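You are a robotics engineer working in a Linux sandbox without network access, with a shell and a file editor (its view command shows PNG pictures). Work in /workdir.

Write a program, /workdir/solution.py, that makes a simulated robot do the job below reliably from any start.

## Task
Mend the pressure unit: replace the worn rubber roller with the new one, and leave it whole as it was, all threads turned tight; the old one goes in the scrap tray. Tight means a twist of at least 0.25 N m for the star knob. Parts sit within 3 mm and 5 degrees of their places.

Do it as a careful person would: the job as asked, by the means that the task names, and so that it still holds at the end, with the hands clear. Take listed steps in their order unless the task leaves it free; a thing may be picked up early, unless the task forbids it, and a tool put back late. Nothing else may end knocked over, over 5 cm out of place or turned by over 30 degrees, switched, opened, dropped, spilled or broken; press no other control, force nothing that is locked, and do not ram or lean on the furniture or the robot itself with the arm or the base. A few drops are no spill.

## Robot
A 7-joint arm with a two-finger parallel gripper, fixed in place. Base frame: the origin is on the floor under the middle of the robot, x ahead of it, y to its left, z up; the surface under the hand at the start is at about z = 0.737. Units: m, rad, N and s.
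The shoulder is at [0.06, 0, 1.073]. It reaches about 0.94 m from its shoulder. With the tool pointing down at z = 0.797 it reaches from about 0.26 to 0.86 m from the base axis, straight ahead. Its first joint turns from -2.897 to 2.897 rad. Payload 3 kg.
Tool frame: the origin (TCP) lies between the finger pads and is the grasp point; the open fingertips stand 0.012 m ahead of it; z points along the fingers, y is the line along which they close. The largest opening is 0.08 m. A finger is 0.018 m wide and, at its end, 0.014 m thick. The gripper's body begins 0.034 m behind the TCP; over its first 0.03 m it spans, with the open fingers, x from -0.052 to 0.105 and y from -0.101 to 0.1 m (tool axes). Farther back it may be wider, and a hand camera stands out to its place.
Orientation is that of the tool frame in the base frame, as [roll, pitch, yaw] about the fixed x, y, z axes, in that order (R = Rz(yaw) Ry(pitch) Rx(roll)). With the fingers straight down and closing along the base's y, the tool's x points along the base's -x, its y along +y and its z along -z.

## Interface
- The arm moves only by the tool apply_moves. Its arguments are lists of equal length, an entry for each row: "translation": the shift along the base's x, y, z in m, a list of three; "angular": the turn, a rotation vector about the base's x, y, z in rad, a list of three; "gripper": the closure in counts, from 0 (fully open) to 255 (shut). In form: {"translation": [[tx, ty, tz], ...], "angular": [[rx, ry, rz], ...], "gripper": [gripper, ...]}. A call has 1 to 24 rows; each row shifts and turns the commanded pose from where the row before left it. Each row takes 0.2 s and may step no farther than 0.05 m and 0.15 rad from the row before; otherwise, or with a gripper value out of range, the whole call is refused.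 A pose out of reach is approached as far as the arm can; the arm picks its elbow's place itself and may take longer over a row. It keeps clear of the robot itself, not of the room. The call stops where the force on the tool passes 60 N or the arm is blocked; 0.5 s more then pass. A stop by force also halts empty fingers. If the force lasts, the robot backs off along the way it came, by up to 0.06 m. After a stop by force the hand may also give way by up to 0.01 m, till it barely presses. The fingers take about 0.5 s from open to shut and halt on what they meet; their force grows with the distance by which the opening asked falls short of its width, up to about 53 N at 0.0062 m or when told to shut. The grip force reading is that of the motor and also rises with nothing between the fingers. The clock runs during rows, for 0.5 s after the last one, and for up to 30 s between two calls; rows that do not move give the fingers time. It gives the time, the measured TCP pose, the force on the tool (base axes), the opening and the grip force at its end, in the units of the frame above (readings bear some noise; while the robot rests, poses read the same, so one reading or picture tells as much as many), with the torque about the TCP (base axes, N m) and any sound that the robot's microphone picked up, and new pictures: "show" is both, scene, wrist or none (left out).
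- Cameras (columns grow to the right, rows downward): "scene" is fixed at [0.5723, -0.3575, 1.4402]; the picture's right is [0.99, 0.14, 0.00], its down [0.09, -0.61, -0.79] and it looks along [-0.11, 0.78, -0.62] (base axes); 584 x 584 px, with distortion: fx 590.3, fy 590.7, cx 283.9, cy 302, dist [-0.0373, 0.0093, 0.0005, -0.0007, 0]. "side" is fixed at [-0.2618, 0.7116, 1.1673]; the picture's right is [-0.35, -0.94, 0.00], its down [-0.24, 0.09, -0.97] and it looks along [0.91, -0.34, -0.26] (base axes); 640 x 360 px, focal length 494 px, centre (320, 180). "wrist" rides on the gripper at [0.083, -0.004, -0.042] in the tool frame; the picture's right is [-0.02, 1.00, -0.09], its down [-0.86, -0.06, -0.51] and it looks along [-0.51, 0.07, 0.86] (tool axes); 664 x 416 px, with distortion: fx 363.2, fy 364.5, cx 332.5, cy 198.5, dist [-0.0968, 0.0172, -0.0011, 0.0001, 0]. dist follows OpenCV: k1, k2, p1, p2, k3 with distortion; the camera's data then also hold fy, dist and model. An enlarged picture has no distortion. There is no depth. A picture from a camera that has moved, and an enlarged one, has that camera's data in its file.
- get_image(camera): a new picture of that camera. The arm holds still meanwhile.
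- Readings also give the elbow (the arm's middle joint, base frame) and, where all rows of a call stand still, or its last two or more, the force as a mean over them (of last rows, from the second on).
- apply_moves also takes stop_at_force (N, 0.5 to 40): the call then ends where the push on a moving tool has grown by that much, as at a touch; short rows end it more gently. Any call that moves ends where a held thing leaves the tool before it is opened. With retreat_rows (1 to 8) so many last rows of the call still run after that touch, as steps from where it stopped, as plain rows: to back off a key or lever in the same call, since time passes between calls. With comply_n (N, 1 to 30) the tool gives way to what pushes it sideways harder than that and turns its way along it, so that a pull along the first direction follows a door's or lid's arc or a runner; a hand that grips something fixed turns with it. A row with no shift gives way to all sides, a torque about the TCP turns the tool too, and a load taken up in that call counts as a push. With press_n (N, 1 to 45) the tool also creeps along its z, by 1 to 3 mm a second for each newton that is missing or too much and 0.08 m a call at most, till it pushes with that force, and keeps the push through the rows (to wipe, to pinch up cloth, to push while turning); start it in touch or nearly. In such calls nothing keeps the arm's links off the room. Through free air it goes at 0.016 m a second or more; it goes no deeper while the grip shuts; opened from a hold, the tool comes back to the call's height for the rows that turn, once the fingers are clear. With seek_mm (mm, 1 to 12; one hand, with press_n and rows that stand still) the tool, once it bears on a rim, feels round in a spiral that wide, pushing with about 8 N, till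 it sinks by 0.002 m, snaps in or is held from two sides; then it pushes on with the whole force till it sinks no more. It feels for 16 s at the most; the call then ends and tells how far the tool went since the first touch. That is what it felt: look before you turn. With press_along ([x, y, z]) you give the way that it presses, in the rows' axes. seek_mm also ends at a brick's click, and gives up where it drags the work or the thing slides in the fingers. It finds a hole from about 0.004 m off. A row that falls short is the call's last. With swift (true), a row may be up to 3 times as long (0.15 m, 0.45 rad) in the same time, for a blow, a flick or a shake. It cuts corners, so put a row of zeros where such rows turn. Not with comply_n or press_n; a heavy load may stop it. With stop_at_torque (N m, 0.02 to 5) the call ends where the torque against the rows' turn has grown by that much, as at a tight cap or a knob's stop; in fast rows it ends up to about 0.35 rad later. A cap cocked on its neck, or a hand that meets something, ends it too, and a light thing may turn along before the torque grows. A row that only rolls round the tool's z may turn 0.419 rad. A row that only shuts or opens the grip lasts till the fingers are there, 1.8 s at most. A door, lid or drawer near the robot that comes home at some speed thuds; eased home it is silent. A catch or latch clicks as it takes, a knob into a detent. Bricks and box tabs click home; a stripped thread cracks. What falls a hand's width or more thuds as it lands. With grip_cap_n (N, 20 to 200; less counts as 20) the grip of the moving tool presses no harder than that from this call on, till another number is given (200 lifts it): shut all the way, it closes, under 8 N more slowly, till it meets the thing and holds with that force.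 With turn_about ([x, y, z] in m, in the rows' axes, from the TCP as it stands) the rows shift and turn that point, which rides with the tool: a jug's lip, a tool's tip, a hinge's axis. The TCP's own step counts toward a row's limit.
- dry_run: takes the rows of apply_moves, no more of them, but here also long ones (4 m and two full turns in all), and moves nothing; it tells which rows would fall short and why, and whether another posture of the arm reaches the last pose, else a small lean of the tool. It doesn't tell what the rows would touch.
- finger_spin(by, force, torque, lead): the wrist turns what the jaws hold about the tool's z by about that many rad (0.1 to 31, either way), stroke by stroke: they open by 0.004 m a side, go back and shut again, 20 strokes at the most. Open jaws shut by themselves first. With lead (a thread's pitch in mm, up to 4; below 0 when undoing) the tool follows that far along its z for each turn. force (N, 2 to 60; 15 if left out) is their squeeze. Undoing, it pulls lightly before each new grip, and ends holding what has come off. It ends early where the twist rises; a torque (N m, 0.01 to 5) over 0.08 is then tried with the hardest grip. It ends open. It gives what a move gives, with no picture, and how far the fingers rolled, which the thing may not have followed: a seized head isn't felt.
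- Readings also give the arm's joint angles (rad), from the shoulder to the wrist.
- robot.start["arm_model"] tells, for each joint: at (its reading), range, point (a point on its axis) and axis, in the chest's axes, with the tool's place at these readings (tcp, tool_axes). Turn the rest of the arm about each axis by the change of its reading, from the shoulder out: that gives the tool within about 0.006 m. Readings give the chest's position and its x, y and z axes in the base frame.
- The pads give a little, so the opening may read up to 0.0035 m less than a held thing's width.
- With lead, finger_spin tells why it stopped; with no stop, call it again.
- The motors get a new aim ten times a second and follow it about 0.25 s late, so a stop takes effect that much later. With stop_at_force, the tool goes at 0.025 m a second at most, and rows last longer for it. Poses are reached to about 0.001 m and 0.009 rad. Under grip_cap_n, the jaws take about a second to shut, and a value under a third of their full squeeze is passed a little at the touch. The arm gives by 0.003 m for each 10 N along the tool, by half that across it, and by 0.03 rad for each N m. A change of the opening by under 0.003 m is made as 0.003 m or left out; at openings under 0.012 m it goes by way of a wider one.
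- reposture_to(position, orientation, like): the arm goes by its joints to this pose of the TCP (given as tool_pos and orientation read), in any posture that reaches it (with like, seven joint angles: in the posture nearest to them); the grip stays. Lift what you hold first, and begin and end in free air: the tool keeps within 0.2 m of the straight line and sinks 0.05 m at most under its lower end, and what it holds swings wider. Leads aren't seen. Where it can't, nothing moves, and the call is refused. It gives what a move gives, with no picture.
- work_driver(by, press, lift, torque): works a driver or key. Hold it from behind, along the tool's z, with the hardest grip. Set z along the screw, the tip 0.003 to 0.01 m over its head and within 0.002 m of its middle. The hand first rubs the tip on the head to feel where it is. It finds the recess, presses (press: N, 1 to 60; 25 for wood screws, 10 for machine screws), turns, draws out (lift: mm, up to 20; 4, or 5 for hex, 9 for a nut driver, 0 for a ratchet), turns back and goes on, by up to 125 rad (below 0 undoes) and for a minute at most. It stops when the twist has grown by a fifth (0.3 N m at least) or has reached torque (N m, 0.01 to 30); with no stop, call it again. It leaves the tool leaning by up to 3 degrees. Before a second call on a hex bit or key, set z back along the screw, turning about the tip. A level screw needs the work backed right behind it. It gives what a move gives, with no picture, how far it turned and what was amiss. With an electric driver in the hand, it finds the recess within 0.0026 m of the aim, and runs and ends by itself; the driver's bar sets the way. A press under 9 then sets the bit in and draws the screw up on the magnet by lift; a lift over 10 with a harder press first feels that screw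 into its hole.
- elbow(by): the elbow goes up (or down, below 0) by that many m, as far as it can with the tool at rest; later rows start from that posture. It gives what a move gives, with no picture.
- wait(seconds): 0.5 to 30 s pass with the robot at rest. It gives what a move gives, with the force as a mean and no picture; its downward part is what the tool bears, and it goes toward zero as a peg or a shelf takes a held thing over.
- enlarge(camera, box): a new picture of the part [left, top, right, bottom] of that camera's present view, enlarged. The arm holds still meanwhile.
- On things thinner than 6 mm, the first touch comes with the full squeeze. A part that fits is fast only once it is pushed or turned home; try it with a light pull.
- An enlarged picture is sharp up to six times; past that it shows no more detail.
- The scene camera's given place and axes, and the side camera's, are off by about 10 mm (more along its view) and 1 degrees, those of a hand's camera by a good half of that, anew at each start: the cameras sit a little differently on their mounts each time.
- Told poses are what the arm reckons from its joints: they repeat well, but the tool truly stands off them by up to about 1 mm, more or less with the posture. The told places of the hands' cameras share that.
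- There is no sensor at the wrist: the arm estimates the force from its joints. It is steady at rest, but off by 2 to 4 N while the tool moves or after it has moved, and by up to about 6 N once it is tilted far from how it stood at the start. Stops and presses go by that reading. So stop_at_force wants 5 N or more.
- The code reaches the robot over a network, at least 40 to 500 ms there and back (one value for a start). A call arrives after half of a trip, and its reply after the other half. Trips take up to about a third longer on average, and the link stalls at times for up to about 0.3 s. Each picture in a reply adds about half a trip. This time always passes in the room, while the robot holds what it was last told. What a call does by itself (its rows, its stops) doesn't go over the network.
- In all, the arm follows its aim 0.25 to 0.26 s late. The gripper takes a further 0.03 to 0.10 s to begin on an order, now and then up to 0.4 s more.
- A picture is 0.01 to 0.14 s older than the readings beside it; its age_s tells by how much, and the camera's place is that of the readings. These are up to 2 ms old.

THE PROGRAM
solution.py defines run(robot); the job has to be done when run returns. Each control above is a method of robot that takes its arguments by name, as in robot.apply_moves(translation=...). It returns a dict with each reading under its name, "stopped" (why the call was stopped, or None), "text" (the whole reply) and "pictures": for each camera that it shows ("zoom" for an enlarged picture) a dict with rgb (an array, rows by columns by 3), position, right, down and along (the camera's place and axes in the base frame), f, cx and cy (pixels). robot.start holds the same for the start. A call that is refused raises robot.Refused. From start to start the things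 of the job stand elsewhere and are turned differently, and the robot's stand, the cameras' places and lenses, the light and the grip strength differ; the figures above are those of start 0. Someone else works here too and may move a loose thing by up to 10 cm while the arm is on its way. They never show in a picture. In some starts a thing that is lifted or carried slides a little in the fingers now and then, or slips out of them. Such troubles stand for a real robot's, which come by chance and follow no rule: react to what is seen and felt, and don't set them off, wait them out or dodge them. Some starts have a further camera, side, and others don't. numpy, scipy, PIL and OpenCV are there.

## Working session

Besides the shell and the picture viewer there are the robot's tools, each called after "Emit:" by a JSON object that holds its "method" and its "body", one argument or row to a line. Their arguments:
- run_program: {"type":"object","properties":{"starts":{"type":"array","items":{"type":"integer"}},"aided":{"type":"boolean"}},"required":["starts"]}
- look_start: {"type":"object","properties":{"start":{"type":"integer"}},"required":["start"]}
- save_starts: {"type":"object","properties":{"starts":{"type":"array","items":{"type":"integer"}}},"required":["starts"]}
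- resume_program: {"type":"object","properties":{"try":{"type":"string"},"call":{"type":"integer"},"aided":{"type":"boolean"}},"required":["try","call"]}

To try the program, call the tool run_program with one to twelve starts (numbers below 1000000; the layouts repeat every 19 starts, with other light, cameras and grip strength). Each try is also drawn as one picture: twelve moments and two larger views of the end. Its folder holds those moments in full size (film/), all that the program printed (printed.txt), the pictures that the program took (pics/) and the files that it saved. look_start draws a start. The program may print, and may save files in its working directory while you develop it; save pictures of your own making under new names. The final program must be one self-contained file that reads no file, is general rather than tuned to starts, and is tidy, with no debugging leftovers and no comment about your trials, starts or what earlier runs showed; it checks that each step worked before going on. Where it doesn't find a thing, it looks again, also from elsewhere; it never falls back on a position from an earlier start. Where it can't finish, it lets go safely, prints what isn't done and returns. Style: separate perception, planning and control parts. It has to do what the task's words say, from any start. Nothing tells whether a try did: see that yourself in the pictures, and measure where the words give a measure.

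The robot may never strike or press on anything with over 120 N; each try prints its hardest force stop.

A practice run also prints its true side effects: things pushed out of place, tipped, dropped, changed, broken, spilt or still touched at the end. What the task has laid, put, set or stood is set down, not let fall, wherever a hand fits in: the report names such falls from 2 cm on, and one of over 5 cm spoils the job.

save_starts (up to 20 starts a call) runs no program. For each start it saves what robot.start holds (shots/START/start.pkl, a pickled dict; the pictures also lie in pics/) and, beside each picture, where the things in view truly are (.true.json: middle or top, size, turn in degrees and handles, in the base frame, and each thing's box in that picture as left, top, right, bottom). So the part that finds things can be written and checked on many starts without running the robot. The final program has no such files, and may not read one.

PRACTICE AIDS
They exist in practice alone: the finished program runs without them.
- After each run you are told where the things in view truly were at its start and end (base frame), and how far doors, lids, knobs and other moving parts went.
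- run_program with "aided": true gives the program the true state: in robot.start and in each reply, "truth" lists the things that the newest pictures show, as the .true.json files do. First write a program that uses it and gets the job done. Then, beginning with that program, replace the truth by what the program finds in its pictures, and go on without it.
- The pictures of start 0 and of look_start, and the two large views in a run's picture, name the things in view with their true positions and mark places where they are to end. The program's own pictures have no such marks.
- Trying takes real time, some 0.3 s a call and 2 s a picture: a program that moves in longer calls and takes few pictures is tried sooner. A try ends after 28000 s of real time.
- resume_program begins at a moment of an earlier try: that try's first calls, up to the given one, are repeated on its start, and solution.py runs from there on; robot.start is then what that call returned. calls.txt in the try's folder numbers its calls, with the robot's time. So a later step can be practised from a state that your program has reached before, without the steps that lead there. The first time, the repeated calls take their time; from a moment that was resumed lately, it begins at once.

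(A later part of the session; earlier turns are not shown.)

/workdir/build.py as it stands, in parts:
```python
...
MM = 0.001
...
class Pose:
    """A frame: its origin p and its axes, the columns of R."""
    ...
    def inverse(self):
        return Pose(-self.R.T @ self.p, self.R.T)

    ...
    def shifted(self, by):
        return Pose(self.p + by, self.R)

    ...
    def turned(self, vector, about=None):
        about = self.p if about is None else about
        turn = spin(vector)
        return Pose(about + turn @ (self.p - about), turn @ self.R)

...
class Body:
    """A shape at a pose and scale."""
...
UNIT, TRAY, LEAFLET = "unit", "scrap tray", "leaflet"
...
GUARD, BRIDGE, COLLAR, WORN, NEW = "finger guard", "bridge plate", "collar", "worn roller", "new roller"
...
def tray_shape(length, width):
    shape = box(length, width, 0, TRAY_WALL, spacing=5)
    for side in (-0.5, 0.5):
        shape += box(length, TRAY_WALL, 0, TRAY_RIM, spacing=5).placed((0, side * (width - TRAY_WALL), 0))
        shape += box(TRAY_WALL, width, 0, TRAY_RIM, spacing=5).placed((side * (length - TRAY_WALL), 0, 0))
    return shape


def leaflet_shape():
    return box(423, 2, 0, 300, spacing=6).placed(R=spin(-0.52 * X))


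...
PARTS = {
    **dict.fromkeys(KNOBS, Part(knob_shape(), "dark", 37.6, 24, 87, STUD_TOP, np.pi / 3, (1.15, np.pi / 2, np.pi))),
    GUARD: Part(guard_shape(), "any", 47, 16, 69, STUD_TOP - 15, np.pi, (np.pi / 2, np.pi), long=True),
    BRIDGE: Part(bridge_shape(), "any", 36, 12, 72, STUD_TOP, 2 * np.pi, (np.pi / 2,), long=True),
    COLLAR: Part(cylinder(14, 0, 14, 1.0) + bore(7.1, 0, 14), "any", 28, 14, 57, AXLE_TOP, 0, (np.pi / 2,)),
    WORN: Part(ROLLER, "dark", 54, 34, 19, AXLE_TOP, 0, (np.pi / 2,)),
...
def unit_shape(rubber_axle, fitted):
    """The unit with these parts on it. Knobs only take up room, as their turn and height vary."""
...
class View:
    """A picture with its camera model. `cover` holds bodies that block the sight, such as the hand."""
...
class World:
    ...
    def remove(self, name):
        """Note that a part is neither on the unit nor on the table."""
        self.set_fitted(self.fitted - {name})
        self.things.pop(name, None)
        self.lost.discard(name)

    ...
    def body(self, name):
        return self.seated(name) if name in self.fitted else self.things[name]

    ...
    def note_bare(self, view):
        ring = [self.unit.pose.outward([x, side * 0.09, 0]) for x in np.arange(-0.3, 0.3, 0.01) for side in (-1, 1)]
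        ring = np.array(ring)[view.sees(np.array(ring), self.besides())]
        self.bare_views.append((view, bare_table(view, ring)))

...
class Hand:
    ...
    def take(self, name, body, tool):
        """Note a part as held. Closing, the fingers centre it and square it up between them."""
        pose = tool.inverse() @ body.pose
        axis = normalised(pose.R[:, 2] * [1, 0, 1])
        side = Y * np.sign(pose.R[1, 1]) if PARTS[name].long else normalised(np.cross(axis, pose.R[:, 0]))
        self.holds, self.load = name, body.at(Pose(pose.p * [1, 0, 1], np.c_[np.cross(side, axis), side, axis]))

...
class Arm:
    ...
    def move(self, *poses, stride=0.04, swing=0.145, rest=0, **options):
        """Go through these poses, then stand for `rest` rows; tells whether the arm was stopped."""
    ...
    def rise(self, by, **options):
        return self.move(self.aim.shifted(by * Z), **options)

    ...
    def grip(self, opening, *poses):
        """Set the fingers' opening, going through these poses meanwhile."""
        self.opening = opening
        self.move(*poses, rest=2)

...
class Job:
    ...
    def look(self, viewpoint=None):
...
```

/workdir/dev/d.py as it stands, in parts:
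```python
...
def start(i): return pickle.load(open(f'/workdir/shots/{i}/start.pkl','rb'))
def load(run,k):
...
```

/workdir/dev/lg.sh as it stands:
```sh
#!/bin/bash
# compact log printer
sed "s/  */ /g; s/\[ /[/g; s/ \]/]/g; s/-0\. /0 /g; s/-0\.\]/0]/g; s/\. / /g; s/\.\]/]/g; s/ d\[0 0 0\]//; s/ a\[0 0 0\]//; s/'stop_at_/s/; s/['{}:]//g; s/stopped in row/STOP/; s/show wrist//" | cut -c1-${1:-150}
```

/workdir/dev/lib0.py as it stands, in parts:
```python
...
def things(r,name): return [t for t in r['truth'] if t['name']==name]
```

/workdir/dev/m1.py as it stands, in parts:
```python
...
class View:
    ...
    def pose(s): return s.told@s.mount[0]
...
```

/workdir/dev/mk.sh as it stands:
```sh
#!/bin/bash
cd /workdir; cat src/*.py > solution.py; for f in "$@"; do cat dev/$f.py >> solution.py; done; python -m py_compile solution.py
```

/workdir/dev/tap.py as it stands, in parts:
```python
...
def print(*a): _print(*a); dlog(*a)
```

```bash
cd /workdir; sed -n '/== set_aside finger/,$p' runs/014_start23/log.txt | grep -v "convincing.*False" | head -60 | dev/lg.sh 180
```

```text
== set_aside finger guard call 154 t 359
 #155 t363 n14 d[-104.3 133.6 96.2] a[-15.9 -14.2 82.9] g105 -> p[216.9 615.8 893.2] y-7.1 F[0.5 0.4 -0.6] T-0.01 w47.0 q-1.22 
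 #156 t364 n1 g105  -> p[216.4 615.8 893.5] y-7.2 F[0.1 0.5 -0.5] T-0.01 w47.0 q-1.22 
 v16 
 * convincing unit True q0.73 c1.00 [176.9 621.1 734.6] y-7.04 t0.0 s0.933
 #157 t366 n4 d[-39.8 4.3 -60.1] g77 -> p[176.1 619.9 833.9] y-7.2 F[-0.6 0.6 0.4] T0.18 w56.2 q-1.10 
 #158 t367 n4 d[0 0 -19.9] g77 sforce 10 -> p[176.5 620.2 813.9] y-7.2 F[-0.6 -0.4 -0.2] T0.16 w56.2 q-1.09 
 #159 t368 n1 d[0.3 0.5 0.2] a[-0.2 0.1 0.1] g77 -> p[176.7 620 813.9] y-7.3 F[-0.6 -0.5 0] T0.18 w56.2 q-1.10 
 #160 t369 n1 d[0.1 0.6 0.2] a[0 -0.1 0.2] g77 -> p[176.8 621.5 813.8] y-7.2 F[-0.2 -0.6 -0.5] T0.14 w56.2 q-1.10 
 #161 t370 n2 g255 -> p[176.8 621.2 813.9] y-6.9 F[0.4 -0.6 -0.7] T0.13 w43.4 q-1.10 
 #162 t372 n5 d[0 0 22] g255 sforce 10 -> p[177.3 621.5 836.1] y-6.9 F[-0.7 -0.8 -2.2] T-0.04 w43.4 q-1.11 
 #163 t376 n18 d[-275.2 -107.5 -36.3] a[-0.1 -0.4 0.1] g255 -> p[-98.4 513.8 799.4] y-7.0 F[-0.1 0.9 -0.2] T0.11 w49.3 q-0.48 
DROP finger guard [0.5 0.5 95]
 #164 t379 n5 d[0 0 30] g97 -> p[-98.1 513.6 830.1] y-7.0 F[-0.7 0.6 -0.8] T-0.03 w0.0 q-0.53 
Trying again, as the finger guard slipped out of the fingers.
 #165 t381 n8 d[0 0 40] g255 sforce 20 -> p[-98.5 513.7 869.9] y-7.0 F[-0.7 1.2 -1.4] T0.05 w0.0 q-0.57 
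 #166 t383 n2 g0 -> p[-98.5 513.8 869.8] y-7.0 F[-0.6 1.4 -1.4] T0.03 w80.0 q-0.57 
 #167 t386 n12 d[16.4 -36.4 126] a[0.6 0.5 -65.9] g0 -> p[-82.3 478.3 995.9] y-73.0 F[-1.7 1.3 -0.2] T-0.07 w80.0 q0.23 
 #168 t387 n1 g0  -> p[-82.3 478.2 996] y-72.7 F[-1.1 1.2 -0.4] T-0.08 w80.0 q0.22 
 v17 
 #169 t390 n11 d[21.3 49.9 0] a[0 0 85.9] g0 -> p[-61.8 527.4 995.7] y13.3 F[0.5 -0.3 -1.3] T0.11 w80.0 q-1.09 
 #170 t390 n1 g0  -> p[-61.6 527.3 995.6] y13.0 F[0.1 -0.2 -1.5] T0.12 w80.0 q-1.08 
 v18 
 * convincing finger guard True q0.81 c1.00 [-71.3 505.1 734.6] y-5.99 t0.3 s0.933
 * seek_fallen finger guard True [-71.3 505.1 743.3] [-71.3 505.1 734.9] y-5.99 t0.0 s0.933 TRUE [([-0.071, 0.505, 0.744], 0)]
 #171 t394 n7 d[28.9 -26.2 -166.3] a[0 0 -19] g0 -> p[-32.2 500.9 829.5] y-5.9 F[0.6 0.5 -0.2] T0.15 w80.0 q-0.64 
 #172 t395 n1 g0  -> p[-32.3 500.8 829.5] y-5.8 F[0.6 0.3 -0.4] T0.13 w80.0 q-0.64 
 v19 
 * convincing finger guard True q0.88 c1.00 [-70.8 505.1 734.2] y-5.95 t0.0 s0.933
 #173 t397 n4 d[-39.3 4.2 -60.1] g77 -> p[-72.2 505.5 768.9] y-5.8 F[0 0 0.6] T0.03 w56.0 q-0.50 
 #174 t398 n4 d[0 0 -19.9] g77 sforce 10 -> p[-71.6 505.6 748.6] y-5.8 F[-0.9 0 -0.5] T-0.09 w56.0 q-0.48 
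 #175 t399 n1 d[0.5 -0.3 0.7] a[0 -0.1 -0.1] g77 -> p[-70.8 504.8 749.8] y-5.8 F[-1.1 0.1 -1.2] T-0.13 w56.0 q-0.48 
 #176 t400 n2 g255 -> p[-70.9 504.8 749.7] y-5.8 F[-1.3 0.2 -1.3] T-0.18 w43.4 q-0.48 
 #177 t402 n4 d[-27.5 9.2 44.9] a[0 0 -1.3] g255 -> p[-98.6 514.3 794.8] y-7.2 F[0.9 -0.2 -1.3] T0.12 w43.4 q-0.47 
 #178 t403 n1 g255  -> p[-98.5 514.2 794.8] y-7.2 F[1 0.1 -1.4] T0.13 w43.4 q-0.47 
 v20 [finger gua [-0.5 0.3 6.8] t0]
 * see_load 1.00 [0 0.1 1.5] [0 -0.1 0.1]
 #179 t406 n11 d[0 0 -50.3] g255 sforce 7 -> p[-98.9 514.6 750] y-7.2 F[0 0.5 0.4] T0.0 w43.4 q-0.43 STOP 11 the force on the tool changed by as much as was asked; the commanded po
 * height_over -1.5
 #180 t407 n2 g77 -> p[-98.6 514.4 749.9] y-7.2 F[-0.2 0.8 -0.2] T0.1 w55.4 q-0.43 
 #181 t408 n2 d[0 0 40] g77 -> p[-98.6 514.3 789.9] y-7.2 F[-1.2 0.1 -1.6] T0.01 w55.4 q-0.47 
== set_aside bridge plate call 181 t 408
 #182 t412 n15 d[315.5 101.5 103.3] a[-0.1 -0.2 0.2] g77 -> p[217.4 615.7 893.6] y-7.2 F[-0.9 -0.1 -1.6] T0.08 w55.4 q-1.21 
 #183 t413 n1 g77  -> p[216.8 615.8 893.6] y-7.2 F[-1.1 -0.1 -1.9] T0.13 w55.4 q-1.21 
 v21 
 * convincing unit True q0.77 c1.00 [176.8 621.2 735.1] y-6.98 t0.0 s0.933
 #184 t415 n4 d[-39.9 5 -62] a[0 0 0.1] g110 -> p[176.3 621.4 831.5] y-7.2 F[-0.3 -1.2 -0.9] T0.06 w45.4 q-1.09 
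 #185 t416 n4 d[0 0 -18] g110 sforce 10 -> p[176.7 621.1 813.3] y-7.2 F[-0.7 0.3 -0.1] T0.18 w45.4 q-1.09 
 #186 t418 n2 g255 -> p[176.7 621.2 812.8] y-7.2 F[-0.8 -0.3 -0.3] T0.22 w33.4 q-1.09 
 #187 t420 n7 d[0 0 33.2] g255 sforce 10 -> p[176.9 620.9 846.1] y-7.2 F[-0.3 0 -6.4] T0.07 w33.4 q-1.11 
 #188 t424 n22 d[-290.5 96.1 -50.9] a[-0.1 0 0.2] g255 -> p[-9 541.9 814.4] y-7.9 F[-0.5 0.9 -1.8] T-0.05 w33.3 q-0.65 STOP 14 the force on the tool passed its limit at 78 N (the r
Trying again, as the arm was stopped on its way.
 #189 t424 n1 g255 sforce 20 -> p[-8.9 542 814.6] y-7.9 F[-0.3 0.9 -2] T0.0 w33.3 q-0.65 
 #190 t427 n10 d[-176.5 83.3 -18.8] a[-0.6 0.8 0.9] g255 -> p[-189.7 625.3 813.1] y-7.1 F[-2.7 -9.4 29.9] T0.0 w33.3 q-0.54 
 #191 t428 n1 g255  -> p[-189.7 625.2 813.1] y-7.1 F[-2.5 -9.3 30.2] T-0.05 w33.3 q-0.54 
 v22 [brass coll [-15.3 -24.6 18.9] t1, bridge pla [-0.3 -0.6 5.1] t5]
 * see_load 0.70 [0 0.1 -0.3] [0 4.5 0]
 #192 t430 n14 d[0 0 -66.9] g255 sforce 7 -> p[-189.7 625.6 813.3] y-6.9 F[1.6 -3.7 -0.1] T-0.09 w33.3 q-0.55 STOP 2 the force on the tool changed by as much as was asked; the comm
 #193 t430 n1 g255  -> p[-189.7 625.6 813.3] y-6.9 F[1.3 -3.9 0] T0.02 w33.3 q-0.55 
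 v23 [brass coll [-14.3 -25.4 19.1] t0, bridge pla [-0.3 -0.3 4.3] t5]
```

```bash
cd /workdir; sed -n '/== set_aside bridge/,$p' runs/014_start21/log.txt | grep -v "convincing.*False" | head -120 | dev/lg.sh 165
```

```text
== set_aside bridge plate call 180 t 421
 #181 t425 n14 d[314.4 70.2 104.6] a[-0.1 -0.1 0] g75 -> p[239.1 680.8 893.6] y-160.3 F[-1.5 -0.5 -1.6] T-0.11 w56.3 q1.00 
 #182 t426 n1 g75  -> p[238.8 680.5 893.4] y-160.4 F[-2 -0.3 -1.3] T-0.09 w56.3 q1.00 
 v24 
 * convincing unit True q0.75 c1.00 [275.7 694.5 733.9] y20.03 t0.0 s0.944
 #183 t427 n4 d[37.2 13.6 -62] a[0 0 0.1] g108 -> p[276.2 694.2 832.2] y-160.4 F[-1 0.6 -1.2] T0.11 w46.2 q0.96 
 #184 t429 n4 d[0 0 -18] g108 sforce 10 -> p[275.5 694.4 813.2] y-160.4 F[0.8 -1.1 -0.8] T-0.13 w46.2 q0.96 
 #185 t430 n1 d[0.1 0.1 0.2] a[0.1 -0.1 0.3] g108 -> p[275.6 694.5 813.4] y-159.9 F[0.1 -1 -0.6] T-0.14 w46.2 q0.95 
 #186 t431 n2 g255 -> p[275.8 694.4 813.6] y-159.9 F[-1.7 0.2 -0.9] T-0.16 w33.8 q0.95 
 #187 t432 n3 d[0 0 14.3] g255 sforce 10 -> p[276.2 694.5 827.8] y-159.9 F[-1.1 -0.1 -2.6] T-0.21 w39.9 q0.95 
DROP bridge plate [0 -0.2 73.6]
 #188 t434 n5 d[0 0 30] g128 -> p[275.7 694.5 857.9] y-159.9 F[-0.7 0.2 -0.4] T-0.04 w0.0 q0.94 
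Trying again, as the bridge plate slipped out of the fingers.
 #189 t436 n7 d[0 0 35] g255 sforce 20 -> p[275.5 694.3 893.6] y-159.9 F[0.2 -0.4 -1.3] T0.03 w0.0 q0.94 
 #190 t438 n2 g0 -> p[275.9 693.7 893.5] y-159.9 F[-0.7 0 -1.6] T0.03 w79.8 q0.94 
 #191 t441 n10 d[-4.2 -55.9 110.2] a[0.1 -0.2 52.6] g0 -> p[271.1 638.4 1003] y-107.0 F[-0.1 -1.1 -1] T0.01 w79.8 q0.04 
 #192 t441 n1 g0  -> p[272 637.8 1003.3] y-107.2 F[0.1 -0.8 -1.4] T0.0 w79.8 q0.04 
 v25 
 #193 t444 n11 d[59.6 47.9 0] a[0 0 85.9] g0 -> p[331.9 686.7 1003.3] y-21.2 F[-1 0 -0.8] T0.01 w79.8 q-1.44 
 #194 t445 n1 g0  -> p[331.8 686.7 1003.5] y-21.4 F[-1.1 0 -0.8] T0.01 w79.8 q-1.44 
 v26 
 * convincing bridge plate True q0.87 c1.00 [276.7 694.6 802.1] y20.33 t0.6 s0.944
 * convincing bridge plate True q0.87 c1.00 [276.7 694.6 802.1] y20.33 t0.6 s0.944
 * seek_fallen bridge plate True [276.7 694.5 807.8] [276.7 694.6 802.1] y20.33 t0.6 s0.944 TRUE [([0.277, 0.694, 0.808], 0)]
 #195 t451 n20 d[-91.9 -5.8 -59.7] a[-0.2 0.4 -138.4] g0 -> p[239.1 681 943.3] y-159.7 F[0 0 -1.1] T-0.03 w79.8 q0.98 
 #196 t452 n1 g0  -> p[239 681 943.6] y-159.7 F[0 0.1 -0.8] T-0.04 w79.8 q0.98 
 v27 
 * convincing bridge plate True q0.86 c1.00 [275.6 695 802] y20.21 t0.6 s0.944
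 #197 t454 n5 d[36.5 14.2 -111.4] a[0 0 -0.1] g108 -> p[276.1 695.4 832.1] y-159.7 F[-1.7 -1.6 -1.4] T0.06 w45.8 q0.94 
 #198 t455 n4 d[-0.1 0.2 -18.6] g108 sforce 10 -> p[276.1 695.2 814.2] y-159.7 F[-0.5 0.1 -1.6] T0.03 w45.8 q0.94 
 #199 t456 n1 d[-0.3 -0.1 -0.5] a[0.1 0.2 -0.1] g108 -> p[275.3 695.8 813.2] y-160.2 F[0 0.7 -1.4] T0.0 w45.8 q0.95 
 #200 t457 n1 d[0.2 -0.5 0.1] a[-0.1 -0.1 0.2] g108 -> p[276.2 695 813.3] y-159.7 F[-0.9 0.3 -0.8] T-0.03 w45.8 q0.94 
 #201 t458 n1 d[-0.3 0 0.1] a[-0.1 0 -0.1] g108 -> p[276 695 813.2] y-159.7 F[-1 0.3 -0.8] T-0.03 w45.8 q0.94 
 #202 t459 n2 g255 -> p[275.8 694.4 813.4] y-159.8 F[-1.1 -3 -1.2] T-0.05 w33.6 q0.94 
 #203 t461 n5 d[0 0 24.3] g255 sforce 10 -> p[275.4 695.1 838.4] y-159.6 F[-1.2 0.3 -1.6] T-0.1 w39.7 q0.94 
DROP bridge plate [0.1 -0.1 73.5]
 #204 t463 n5 d[0 0 30] g128 -> p[275.2 694.6 868.5] y-159.6 F[0 -1 -1.3] T-0.11 w0.0 q0.94 
Trying again, as the bridge plate slipped out of the fingers.
 #205 t465 n7 d[0 0 35] g255 sforce 20 -> p[275.5 694.7 902.8] y-159.6 F[-0.9 -0.3 -2.6] T-0.18 w0.0 q0.94 
 #206 t467 n2 g0 -> p[275.5 694.7 903.2] y-159.6 F[-0.7 -0.3 -2.3] T-0.19 w79.8 q0.94 
 #207 t470 n10 d[-4 -55.9 99.6] a[-0.2 -0.6 52.4] g0 -> p[271 638.9 1002.8] y-107.3 F[-0.5 -0.7 -1.4] T0.04 w79.8 q0.04 
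 #208 t470 n1 g0  -> p[271.1 639 1002.8] y-107.3 F[-0.2 -1.2 -1.3] T0.01 w79.8 q0.04 
 v28 
 #209 t474 n11 d[59.6 47.9 0] a[0 0 85.9] g0 -> p[331.1 687.1 1002.7] y-21.5 F[-0.8 -0.2 -1.5] T0.0 w79.8 q-1.44 
 #210 t474 n1 g0  -> p[330.7 687.2 1002.7] y-21.6 F[-0.8 -0.1 -1.7] T-0.06 w79.8 q-1.44 
 v29 
 * convincing bridge plate True q0.52 c1.00 [278.9 695.2 804.1] y-159.51 t0.7 s0.944
 * seek_fallen bridge plate True [279 695.2 809.8] [278.9 695.2 804.1] y-159.51 t0.7 s0.944 TRUE [([0.276, 0.695, 0.808], 0)]
 #211 t489 n20 d[-89.2 -5.4 -57.6] a[-0.5 0 -138.2] g0 -> p[240.3 682 945.9] y-159.7 F[-0.9 0.3 -0.7] T-0.11 w79.8 q0.97 
 #212 t490 n1 g0  -> p[240.6 682 945] y-159.7 F[-0.4 0.2 -0.7] T-0.09 w79.8 q0.97 
 v30 
 * convincing bridge plate True q0.64 c1.00 [274.7 695.2 802.8] y-159.76 t0.7 s0.944
 #213 t492 n5 d[33.3 14 -110.7] a[0 0 -0.3] g108 -> p[274.3 695.9 835.2] y-159.7 F[-0.1 -0.1 -1.3] T-0.11 w45.8 q0.93 
 #214 t493 n4 d[0 0 -19.3] g108 sforce 10 -> p[273.8 695.7 815.9] y-159.7 F[-1.6 -0.2 -2.2] T-0.11 w45.8 q0.93 
 #215 t494 n1 d[0.6 -0.3 -0.3] g108 -> p[273.8 695.6 815.4] y-159.7 F[-1.7 -0.2 -2.3] T-0.1 w45.8 q0.93 
 #216 t495 n1 d[0.6 -0.2 0] g108 -> p[274.7 695 815.5] y-160.3 F[-1.4 0.7 -1.7] T-0.11 w45.8 q0.94 
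 #217 t496 n1 d[0.1 0.1 0] a[0 0 0.3] g108 -> p[275.5 695.7 815.5] y-159.7 F[-1.9 0.6 -0.5] T-0.04 w45.8 q0.93 
 #218 t497 n1 d[-0.4 -0.3 0] g108 -> p[274.6 694.8 815.2] y-159.7 F[-2.1 -0.1 -0.2] T-0.08 w45.8 q0.93 
 #219 t498 n2 g255 -> p[274.6 694.7 815.3] y-159.7 F[-1.8 0.4 -0.6] T-0.06 w33.6 q0.93 
 #220 t500 n4 d[0 0 18.7] g255 sforce 10 -> p[274.7 695.2 833.6] y-159.7 F[-0.3 0.6 -1.2] T-0.08 w39.7 q0.93 
DROP bridge plate [-0.6 0.5 75.6]
 #221 t502 n5 d[0 0 30] g128 -> p[274.3 695.3 863.3] y-159.7 F[-0.3 -0.4 -2.4] T-0.01 w0.0 q0.92 
Trying again, as the bridge plate slipped out of the fingers.
 #222 t504 n7 d[0 0 35] g255 sforce 20 -> p[274.6 695.1 899] y-159.7 F[-2.2 0.6 -2.2] T-0.02 w0.0 q0.92 
 #223 t505 n2 g0 -> p[274.5 695.2 899] y-159.7 F[-2.1 0.7 -2.4] T-0.03 w79.8 q0.92 
 #224 t508 n10 d[-3.7 -55.8 104.8] a[0.5 -0.5 52.5] g0 -> p[271.4 638.9 1003.6] y-107.3 F[-1 0.4 -1.7] T-0.14 w79.8 q0.04 
 #225 t509 n1 g0  -> p[271.1 639.1 1003.6] y-107.5 F[-1.1 0.4 -1.8] T-0.14 w79.8 q0.04 
 v31 
 #226 t512 n11 d[59.5 48 0] a[0 0 85.9] g0 -> p[330.5 687 1003.1] y-21.1 F[-0.5 -1.4 -2] T-0.16 w79.8 q-1.46 
 #227 t513 n1 g0  -> p[330.7 686.9 1003.2] y-21.4 F[-0.6 -1.7 -2] T-0.16 w79.8 q-1.45 
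 v32 
 * convincing bridge plate True q0.81 c1.00 [276.4 696 802.1] y20.30 t0.8 s0.944
 * convincing bridge plate True q0.81 c1.00 [276.4 696 802.1] y20.30 t0.8 s0.944
 * seek_fallen bridge plate True [276.4 695.9 807.8] [276.4 696 802.1] y20.30 t0.8 s0.944 TRUE [([0.277, 0.695, 0.808], 0)]
 #228 t518 n20 d[-91.2 -5.5 -59.7] a[-0.2 0.6 -138.5] g0 -> p[238.6 682.1 944.6] y-159.7 F[0.2 -0.7 0.4] T-0.09 w79.8 q0.96 
 #229 t519 n1 g0  -> p[238.4 682 944.3] y-159.7 F[0.2 -0.5 -0.8] T0.0 w79.8 q0.96 
 v33 
 * convincing bridge plate True q0.86 c1.00 [275.4 696.3 802.2] y20.23 t0.8 s0.944
 #230 t521 n5 d[36.6 14 -111.4] a[0 0 -0.1] g108 -> p[275.3 696.4 833.3] y-159.7 F[-1.8 -0.9 -0.5] T-0.14 w45.8 q0.92 
 #231 t522 n4 d[-0.1 0.2 -18.6] g108 sforce 10 -> p[274.9 696.1 813.5] y-159.7 F[-1.5 0 -1] T-0.05 w45.8 q0.92 
 #232 t523 n1 d[0.3 0 0] a[0.1 0.1 -0.1] g108 -> p[274.9 696.1 813.7] y-159.7 F[-1.5 0 -1] T-0.06 w45.8 q0.92 
 #233 t524 n1 d[0.3 0 -0.2] a[0.1 0.1 -0.1] g108 -> p[276.3 696.7 813.6] y-159.7 F[-1 -0.1 -1.8] T-0.13 w45.8 q0.91 
 #234 t525 n1 d[-0.5 -0.3 -0.1] a[-0.1 -0.2 -0.1] g108 -> p[275.5 696.4 813.7] y-159.7 F[-1.3 -0.3 -1.5] T-0.13 w45.8 q0.91 
 #235 t526 n2 g255 -> p[275.2 696.3 813.6] y-159.8 F[-0.5 1.1 -0.9] T-0.22 w33.6 q0.92 
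 #236 t528 n7 d[0 0 34.1] g255 sforce 10 -> p[275.7 696.6 847.4] y-159.8 F[-2.2 -0.1 -3.2] T-0.09 w33.6 q0.92 
 #237 t532 n13 d[-64.8 -174.5 -52.1] a[-0.8 -0.8 -0.3] g255 -> p[210.2 521.8 795.3] y-160.3 F[-0.6 -0.5 -3.7] T0.0 w33.6 q0.96 
 #238 t533 n1 g255  -> p[210.3 521.9 795.4] y-160.3 F[-0.7 -0.5 -3.7] T-0.01 w33.6 q0.96 
 v34 [bridge pla [-0.7 -0.1 5.4] t1]
 * see_load 0.66 [0 1.2 1.3] [0 -0.1 0]
 #239 t536 n12 d[0 0 -56.1] g255 sforce 7 -> p[210.2 521.8 746] y-160.3 F[0.1 -0.6 -0.4] T-0.01 w33.6 q0.96 STOP 12 the force on the tool changed by as much as was a
 * height_over -0.1
 #240 t537 n2 g108 -> p[210.1 521.9 746.1] y-160.3 F[-0.2 -0.1 -1.3] T-0.14 w45.8 q0.96 
 #241 t538 n2 d[0 0 40] g108 -> p[210.9 521.2 786.1] y-160.3 F[0.1 -0.3 -1.6] T-0.14 w45.8 q0.96 
== set_aside collar call 241 t 538
Trying again, as the hand has no room at the collar.
 #242 t540 n2 g108 -> p[210.8 521.3 785.7] y-160.3 F[0.1 -0.3 -2.3] T-0.15 w45.8 q0.96 
 #243 t541 n2 d[0.6 -0.5 9.7] a[0 -0.1 0] g108 sforce 20 -> p[211.4 521.2 795.8] y-160.3 F[-0.8 -0.8 -1.7] T-0.07 w45.8 q0.95 
 #244 t542 n2 g0 -> p[211.4 521.2 795.7] y-160.3 F[-0.8 -0.9 -1.7] T-0.08 w79.8 q0.95 
Trying again, as the hand has no room at the collar.
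 #245 t543 n2 g0 -> p[211.4 521.2 795.7] y-160.3 F[-0.8 -0.8 -1.7] T-0.08 w79.8 q0.95 
 #246 t544 n1 d[0.6 -0.1 0] g0 sforce 20 -> p[211.4 521.2 795.7] y-160.3 F[-0.8 -0.8 -1.7] T-0.09 w79.8 q0.95 
 #247 t545 n2 g0 -> p[211.4 521.2 795.7] y-160.3 F[-0.8 -0.8 -1.7] T-0.07 w79.8 q0.95 
Trying again, as the hand has no room at the collar.
 #248 t546 n2 g0 -> p[211.4 521.2 795.7] y-160.3 F[-0.9 -0.8 -1.7] T-0.06 w79.8 q0.95 
 #249 t547 n1 g0 sforce 20 -> p[211.4 521.2 795.7] y-160.3 F[-0.8 -0.8 -1.7] T-0.08 w79.8 q0.95 
 #250 t548 n2 g0 -> p[211.4 521.2 795.7] y-160.3 F[-0.8 -0.8 -1.7] T-0.08 w79.8 q0.95 
Trying again, as the hand has no room at the collar.
 #251 t549 n2 g0 -> p[211.3 521.2 795.7] y-160.3 F[-0.8 -0.7 -1.7] T-0.08 w79.8 q0.95 
 #252 t550 n1 d[-0.1 0 0] g0 sforce 20 -> p[211.4 521.2 795.7] y-160.3 F[-0.9 -0.7 -1.8] T-0.09 w79.8 q0.95 
 #253 t551 n2 g0 -> p[211.3 521.2 795.7] y-160.3 F[-0.7 -0.8 -1.8] T-0.08 w79.8 q0.95 
Trying again, as the hand has no room at the collar.
 #254 t552 n2 g0 -> p[211.3 521.2 795.7] y-160.3 F[-0.8 -0.8 -1.7] T-0.07 w79.8 q0.95 
 #255 t553 n1 g0 sforce 20 -> p[211.4 521.2 795.7] y-160.3 F[-0.7 -0.7 -1.7] T-0.08 w79.8 q0.95 
 #256 t554 n2 g0 -> p[211.3 521.2 795.7] y-160.3 F[-0.7 -0.8 -1.7] T-0.09 w79.8 q0.95 
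Giving up, as the hand has no room at the collar Not done take off the collar; put the worn roller in the scrap tray; fit the new roller; fit the collar; fit the bri
 #257 t556 n2 g0 -> p[211.3 521.2 795.7] y-160.3 F[-0.7 -0.7 -1.7] T-0.09 w79.8 q0.95 
 #258 t556 n1 g0 sforce 20 -> p[211.4 521.2 795.7] y-160.3 F[-0.7 -0.7 -1.7] T-0.08 w79.8 q0.95 
 #259 t558 n2 g0 -> p[211.3 521.2 795.7] y-160.3 F[-0.6 -0.7 -1.7] T-0.07 w79.8 q0.95 
 #260 t559 n5 d[0 0 170] g0 -> p[211.3 520.7 965.7] y-160.2 F[-1.4 -0.6 -1.4] T-0.16 w79.8 q0.95 
```

```bash
cd /workdir; cat > dev/xlib.py <<'E'

# ---- experiment harness
def _restore(robot,run,f,n):
    s0=_pk.load(open('/workdir/shots/0/start.pkl','rb'))
    robot.start={**s0,**robot.start,'pictures':s0['pictures']}
    j=Job(robot); D=f'/workdir/runs/{run}/'
    st=_pk.load(open(D+f,'rb')); w=j.world; w.table,w.axle,w.fitted=st['table'],st['axle'],st['fitted']; _S['n']=n
    for n,b in st['things'].items():
        sh=PARTS[n].shape if n in PARTS else unit_shape(w.axle,w.fitted) if n==UNIT else leaflet_shape() if n==LEAFLET else tray_shape(*(b[3][:2]/MM))
        w.things[n]=Body(sh,Pose(b[0],b[1]),b[2])
    j.mount=Pose(*st['mount']); j.arm.opening=st['opening']; _S['pic']=8
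    for k in(7,6,0):
        s=_pk.load(open(D+f'v{k:03d}.pkl','rb')); v=View({**s['pic'],'rgb':cv2.imdecode(s['pic']['rgb'],1)},j.mount); w.note_bare(v)
    j.table_tone=v.middle_tone; j.hand.camera=Pose(*s['tool']).inverse()@v.pose
    return j
def _tr(*names): return [(t['name'][:8],t['centre'],t.get('tilt'),t.get('turn')) for t in _S['truth'] if any(n in t['name'] for n in names)]
E
cat > dev/x1.py <<'E'
def _run(robot):
    j=_restore(robot,'014_start23','v021.pkl',187); a=j.arm; a.opening=0; w=j.world
    b=w.body(BRIDGE); j.hand.take(BRIDGE,b,a.pose.shifted(-0.0333*Z)); w.remove(BRIDGE)
    def show(s):
        j.look(); print(s,a.pose.p*1000,a.reply['ft_force'],a.reply['wrist_torque'],_tr('base','bridge'))
    show('start')
    for k in range(3):
        a.rise(0.005,stride=0.005); show('up')
E
dev/mk.sh tap xlib x1; sed -n 185,190p runs/014_start23/calls.txt | cut -c1-150
```

```text
185 416.5 s apply_moves
186 417.8 s apply_moves
187 419.9 s apply_moves
188 423.5 s apply_moves
189 424.4 s apply_moves
190 427.2 s apply_moves
```

Emit:
{"method": "resume_program", "body": {
  "try": "014_start23",
  "call": 187,
  "aided": true
}}

```text
start 23: the program ran to its end; ended at 427 s after 7 calls; force stops 0; side effects: pu steel1 is still touched; pu bridge is still touched; picture: runs/015_start23/film.png
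truly, at the start (base frame, m): new roller middle [0.409, 0.559, 0.753], turned -85.0 degrees; steel roller middle [0.185, 0.62, 0.777], turned -7.0 degrees; steel roller middle [0.229, 0.615, 0.777], turned -7.0 degrees; bridge plate middle [0.177, 0.621, 0.808], turned -7.0 degrees; finger guard middle [0.177, 0.621, 0.808], turned -7.0 degrees; star knob middle [0.086, 0.632, 0.832], turned -35.0 degrees; star knob middle [0.268, 0.61, 0.83], turned -7.0 degrees; worn rubber roller middle [0.129, 0.627, 0.771], turned -7.0 degrees; scrap top [0.522, 0.614, 0.739], turned 10.0 degrees; scrap tray middle [0.522, 0.614, 0.751], turned 10.0 degrees; roller base middle [0.177, 0.621, 0.782], turned -7.0 degrees; roller leaflet middle [0.324, 0.799, 0.868], turned 2.0 degrees
truly, at the end (base frame, m): new roller middle [0.409, 0.559, 0.753], turned -85.0 degrees; brass collar middle [0.129, 0.627, 0.795], turned -7.0 degrees; steel roller middle [0.184, 0.62, 0.825], turned -7.0 degrees; steel roller middle [0.229, 0.615, 0.777], turned -7.0 degrees; bridge plate middle [0.176, 0.621, 0.856], turned -7.0 degrees; finger guard middle [-0.099, 0.515, 0.744], turned -7.0 degrees; star knob middle [-0.004, 0.623, 0.749], turned -146.0 degrees; star knob middle [0.323, 0.52, 0.749], turned -7.0 degrees; worn rubber roller middle [0.129, 0.627, 0.771], turned -7.0 degrees; scrap top [0.522, 0.614, 0.739], turned 10.0 degrees; roller base middle [0.177, 0.621, 0.782], turned -7.0 degrees; roller leaflet middle [0.324, 0.799, 0.868], turned 2.0 degrees; scrap tray middle [0.522, 0.614, 0.751], turned 10.0 degrees
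start [176.9 620.9 845.9] [0.0, -0.2, -6.6] [0.09, 0.12, 0.06] [('bridge p', [0.177, 0.621, 0.841], 0, None), ('roller b', [0.177, 0.621, 0.782], 0, None)]
up [176.8 621.1 850.9] [-1.1, -0.4, -6.4] [0.07, -0.02, 0.03] [('bridge p', [0.177, 0.621, 0.846], 0, None), ('roller b', [0.177, 0.621, 0.782], 0, None)]
up [176.7 621.  855.5] [-0.7, 0.2, -6.0] [-0.06, 0.18, 0.07] [('bridge p', [0.176, 0.621, 0.851], 0, None), ('roller b', [0.177, 0.621, 0.782], 0, None)]
up [177.1 621.1 860.7] [-0.6, -0.6, -6.2] [0.11, 0.23, 0.11] [('bridge p', [0.176, 0.621, 0.856], 0, None), ('roller b', [0.177, 0.621, 0.782], 0, None)]
cpu 1 calls 194 pics 12
```

```bash
cd /workdir; cat > dev/x1.py <<'E'
def _run(robot):
    j=_restore(robot,'014_start33','state175.pkl',175); a=j.arm; w=j.world
    def show(s):
        j.look(); print(s,a.pose.p*1000,a.width*1000,a.reply['ft_force'],a.reply['wrist_torque'],_tr('bridge'))
    show('start')
    a.grip(0); show('shut')
    a.rise(-0.045,stride=0.005,stop_at_force=7); show('down')
    a.grip(0.046); show('open')
    a.rise(0.04,stride=0.02); show('up')
E
dev/mk.sh tap xlib x1
```

```text
(no output)
```

Emit:
{"method": "resume_program", "body": {
  "try": "014_start33",
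  "call": 175,
  "aided": true
}}

```text
start 33: the program ran to its end; ended at 388 s after 9 calls; force stops 0; side effects: pu bridge is still touched; picture: runs/016_start33/film.png
truly, at the start (base frame, m): new roller middle [0.272, 0.6, 0.753], turned -86.0 degrees; steel roller middle [0.115, 0.709, 0.778], turned 14.0 degrees; steel roller middle [0.159, 0.72, 0.778], turned 14.0 degrees; finger guard middle [0.108, 0.708, 0.809], turned 14.0 degrees; star knob middle [0.018, 0.686, 0.831], turned 14.0 degrees; star knob middle [0.198, 0.73, 0.834], turned -41.0 degrees; worn rubber roller middle [0.06, 0.696, 0.771], turned 14.0 degrees; scrap top [0.413, 0.7, 0.74], turned -163.0 degrees
truly, at the end (base frame, m): new roller middle [0.272, 0.6, 0.753], turned -86.0 degrees; brass collar middle [0.06, 0.696, 0.796], turned 14.0 degrees; steel roller middle [0.115, 0.709, 0.778], turned 14.0 degrees; steel roller middle [0.16, 0.72, 0.778], turned 14.0 degrees; bridge plate middle [-0.203, 0.717, 0.782], turned 14.0 degrees; finger guard middle [0.007, 0.539, 0.744], turned 14.0 degrees; star knob middle [-0.061, 0.645, 0.749], turned -76.0 degrees; star knob middle [0.177, 0.6, 0.749], turned -60.0 degrees; worn rubber roller middle [0.06, 0.696, 0.771], turned 14.0 degrees; scrap top [0.413, 0.7, 0.74], turned -163.0 degrees; roller base middle [0.108, 0.708, 0.783], turned 14.0 degrees; roller leaflet middle [0.19, 0.925, 0.868], turned -12.0 degrees
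start [-203.1  711.2  787.4] 45.6 [0.5, 0.2, -0.5] [-0.02, 0.09, -0.01] [('bridge p', [-0.204, 0.717, 0.782], 2, None)]
shut [-203.   711.2  787.4] 33.9 [0.0, 0.7, 0.9] [-0.03, 0.11, -0.06] [('bridge p', [-0.202, 0.712, 0.782], 2, None)]
down [-202.9  711.2  747.9] 33.9 [1.6, 1.6, 2.2] [-0.19, 0.41, 0.22] [('bridge p', [-0.202, 0.712, 0.742], 2, None)]
open [-203.   711.2  747.9] 45.900000000000006 [0.5, 2.2, 2.1] [-0.21, 0.35, 0.16] [('bridge p', [-0.203, 0.717, 0.742], 2, None)]
up [-203.   711.4  787. ] 45.900000000000006 [0.1, 3.1, -0.5] [-0.42, 0.11, -0.02] [('bridge p', [-0.203, 0.717, 0.782], 2, None)]
cpu 0 calls 184 pics 13
```

```bash
cd /workdir; cat > dev/x1.py <<'E'
def _run(robot):
    j=_restore(robot,'014_start33','state175.pkl',175); a=j.arm; w=j.world
    def show(s):
        j.look(); print(s,a.pose.p*1000,round(a.width*1000,1),a.reply['ft_force'],a.reply['wrist_torque'],_tr('bridge'))
    a.grip(0.08); show('wide')
    r=robot.enlarge(camera='wrist',box=[40,300,240,416]); cv2.imwrite('z1.png',r['pictures']['zoom']['rgb'][...,::-1])
    r=robot.enlarge(camera='wrist',box=[380,300,580,416]); cv2.imwrite('z2.png',r['pictures']['zoom']['rgb'][...,::-1])
    a.move(a.aim.turned(0.06*a.aim.R[:,1]))
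    a.rise(-0.045,stride=0.005,stop_at_force=12); show('down')
    a.rise(0.04,stride=0.02); show('up')
E
dev/mk.sh tap xlib x1
```

```text
(no output)
```

Emit:
{"method": "resume_program", "body": {
  "try": "014_start33",
  "call": 175,
  "aided": true
}}

```text
start 33: the program ran to its end; ended at 387 s after 9 calls; force stops 0; side effects: none; picture: runs/017_start33/film.png
truly, at the start (base frame, m): new roller middle [0.272, 0.6, 0.753], turned -86.0 degrees; steel roller middle [0.115, 0.709, 0.778], turned 14.0 degrees; steel roller middle [0.159, 0.72, 0.778], turned 14.0 degrees; finger guard middle [0.108, 0.708, 0.809], turned 14.0 degrees; star knob middle [0.018, 0.686, 0.831], turned 14.0 degrees; star knob middle [0.198, 0.73, 0.834], turned -41.0 degrees; worn rubber roller middle [0.06, 0.696, 0.771], turned 14.0 degrees; scrap top [0.413, 0.7, 0.74], turned -163.0 degrees
truly, at the end (base frame, m): new roller middle [0.272, 0.6, 0.753], turned -86.0 degrees; brass collar middle [0.06, 0.696, 0.796], turned 14.0 degrees; steel roller middle [0.115, 0.709, 0.778], turned 14.0 degrees; steel roller middle [0.16, 0.72, 0.778], turned 14.0 degrees; bridge plate middle [-0.208, 0.734, 0.741], turned 12.0 degrees; finger guard middle [0.007, 0.539, 0.744], turned 14.0 degrees; star knob middle [-0.061, 0.645, 0.749], turned -76.0 degrees; star knob middle [0.177, 0.6, 0.749], turned -60.0 degrees; worn rubber roller middle [0.06, 0.696, 0.771], turned 14.0 degrees; scrap top [0.413, 0.7, 0.74], turned -163.0 degrees; roller base middle [0.108, 0.708, 0.783], turned 14.0 degrees; roller leaflet middle [0.19, 0.925, 0.868], turned -12.0 degrees
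wide [-203.1  711.2  786.8] 79.8 [0.4, -0.3, 0.1] [-0.02, 0.06, 0.01] [('bridge p', [-0.208, 0.734, 0.781], 2, None)]
down [-203.3  712.1  748.5] 79.8 [-0.3, 1.7, 1.9] [-0.16, 0.17, 0.16] [('bridge p', [-0.208, 0.734, 0.741], 0, None)]
up [-202.8  711.5  788.1] 79.8 [1.0, 1.1, -1.0] [-0.1, 0.07, -0.07] [('bridge p', [-0.208, 0.734, 0.741], 0, None)]
cpu 0 calls 184 pics 11
```

```bash
cd /workdir; python -c "
import cv2,numpy as np
a=[cv2.imread(f'runs/017_start33/z{k}.png') for k in (1,2)]
a=np.hstack(a); print(a.shape); cv2.imwrite('view/a.png',cv2.resize(a,None,fx=1000/a.shape[1],fy=1000/a.shape[1],interpolation=cv2.INTER_AREA))"
```

```text
(415, 1328, 3)
```

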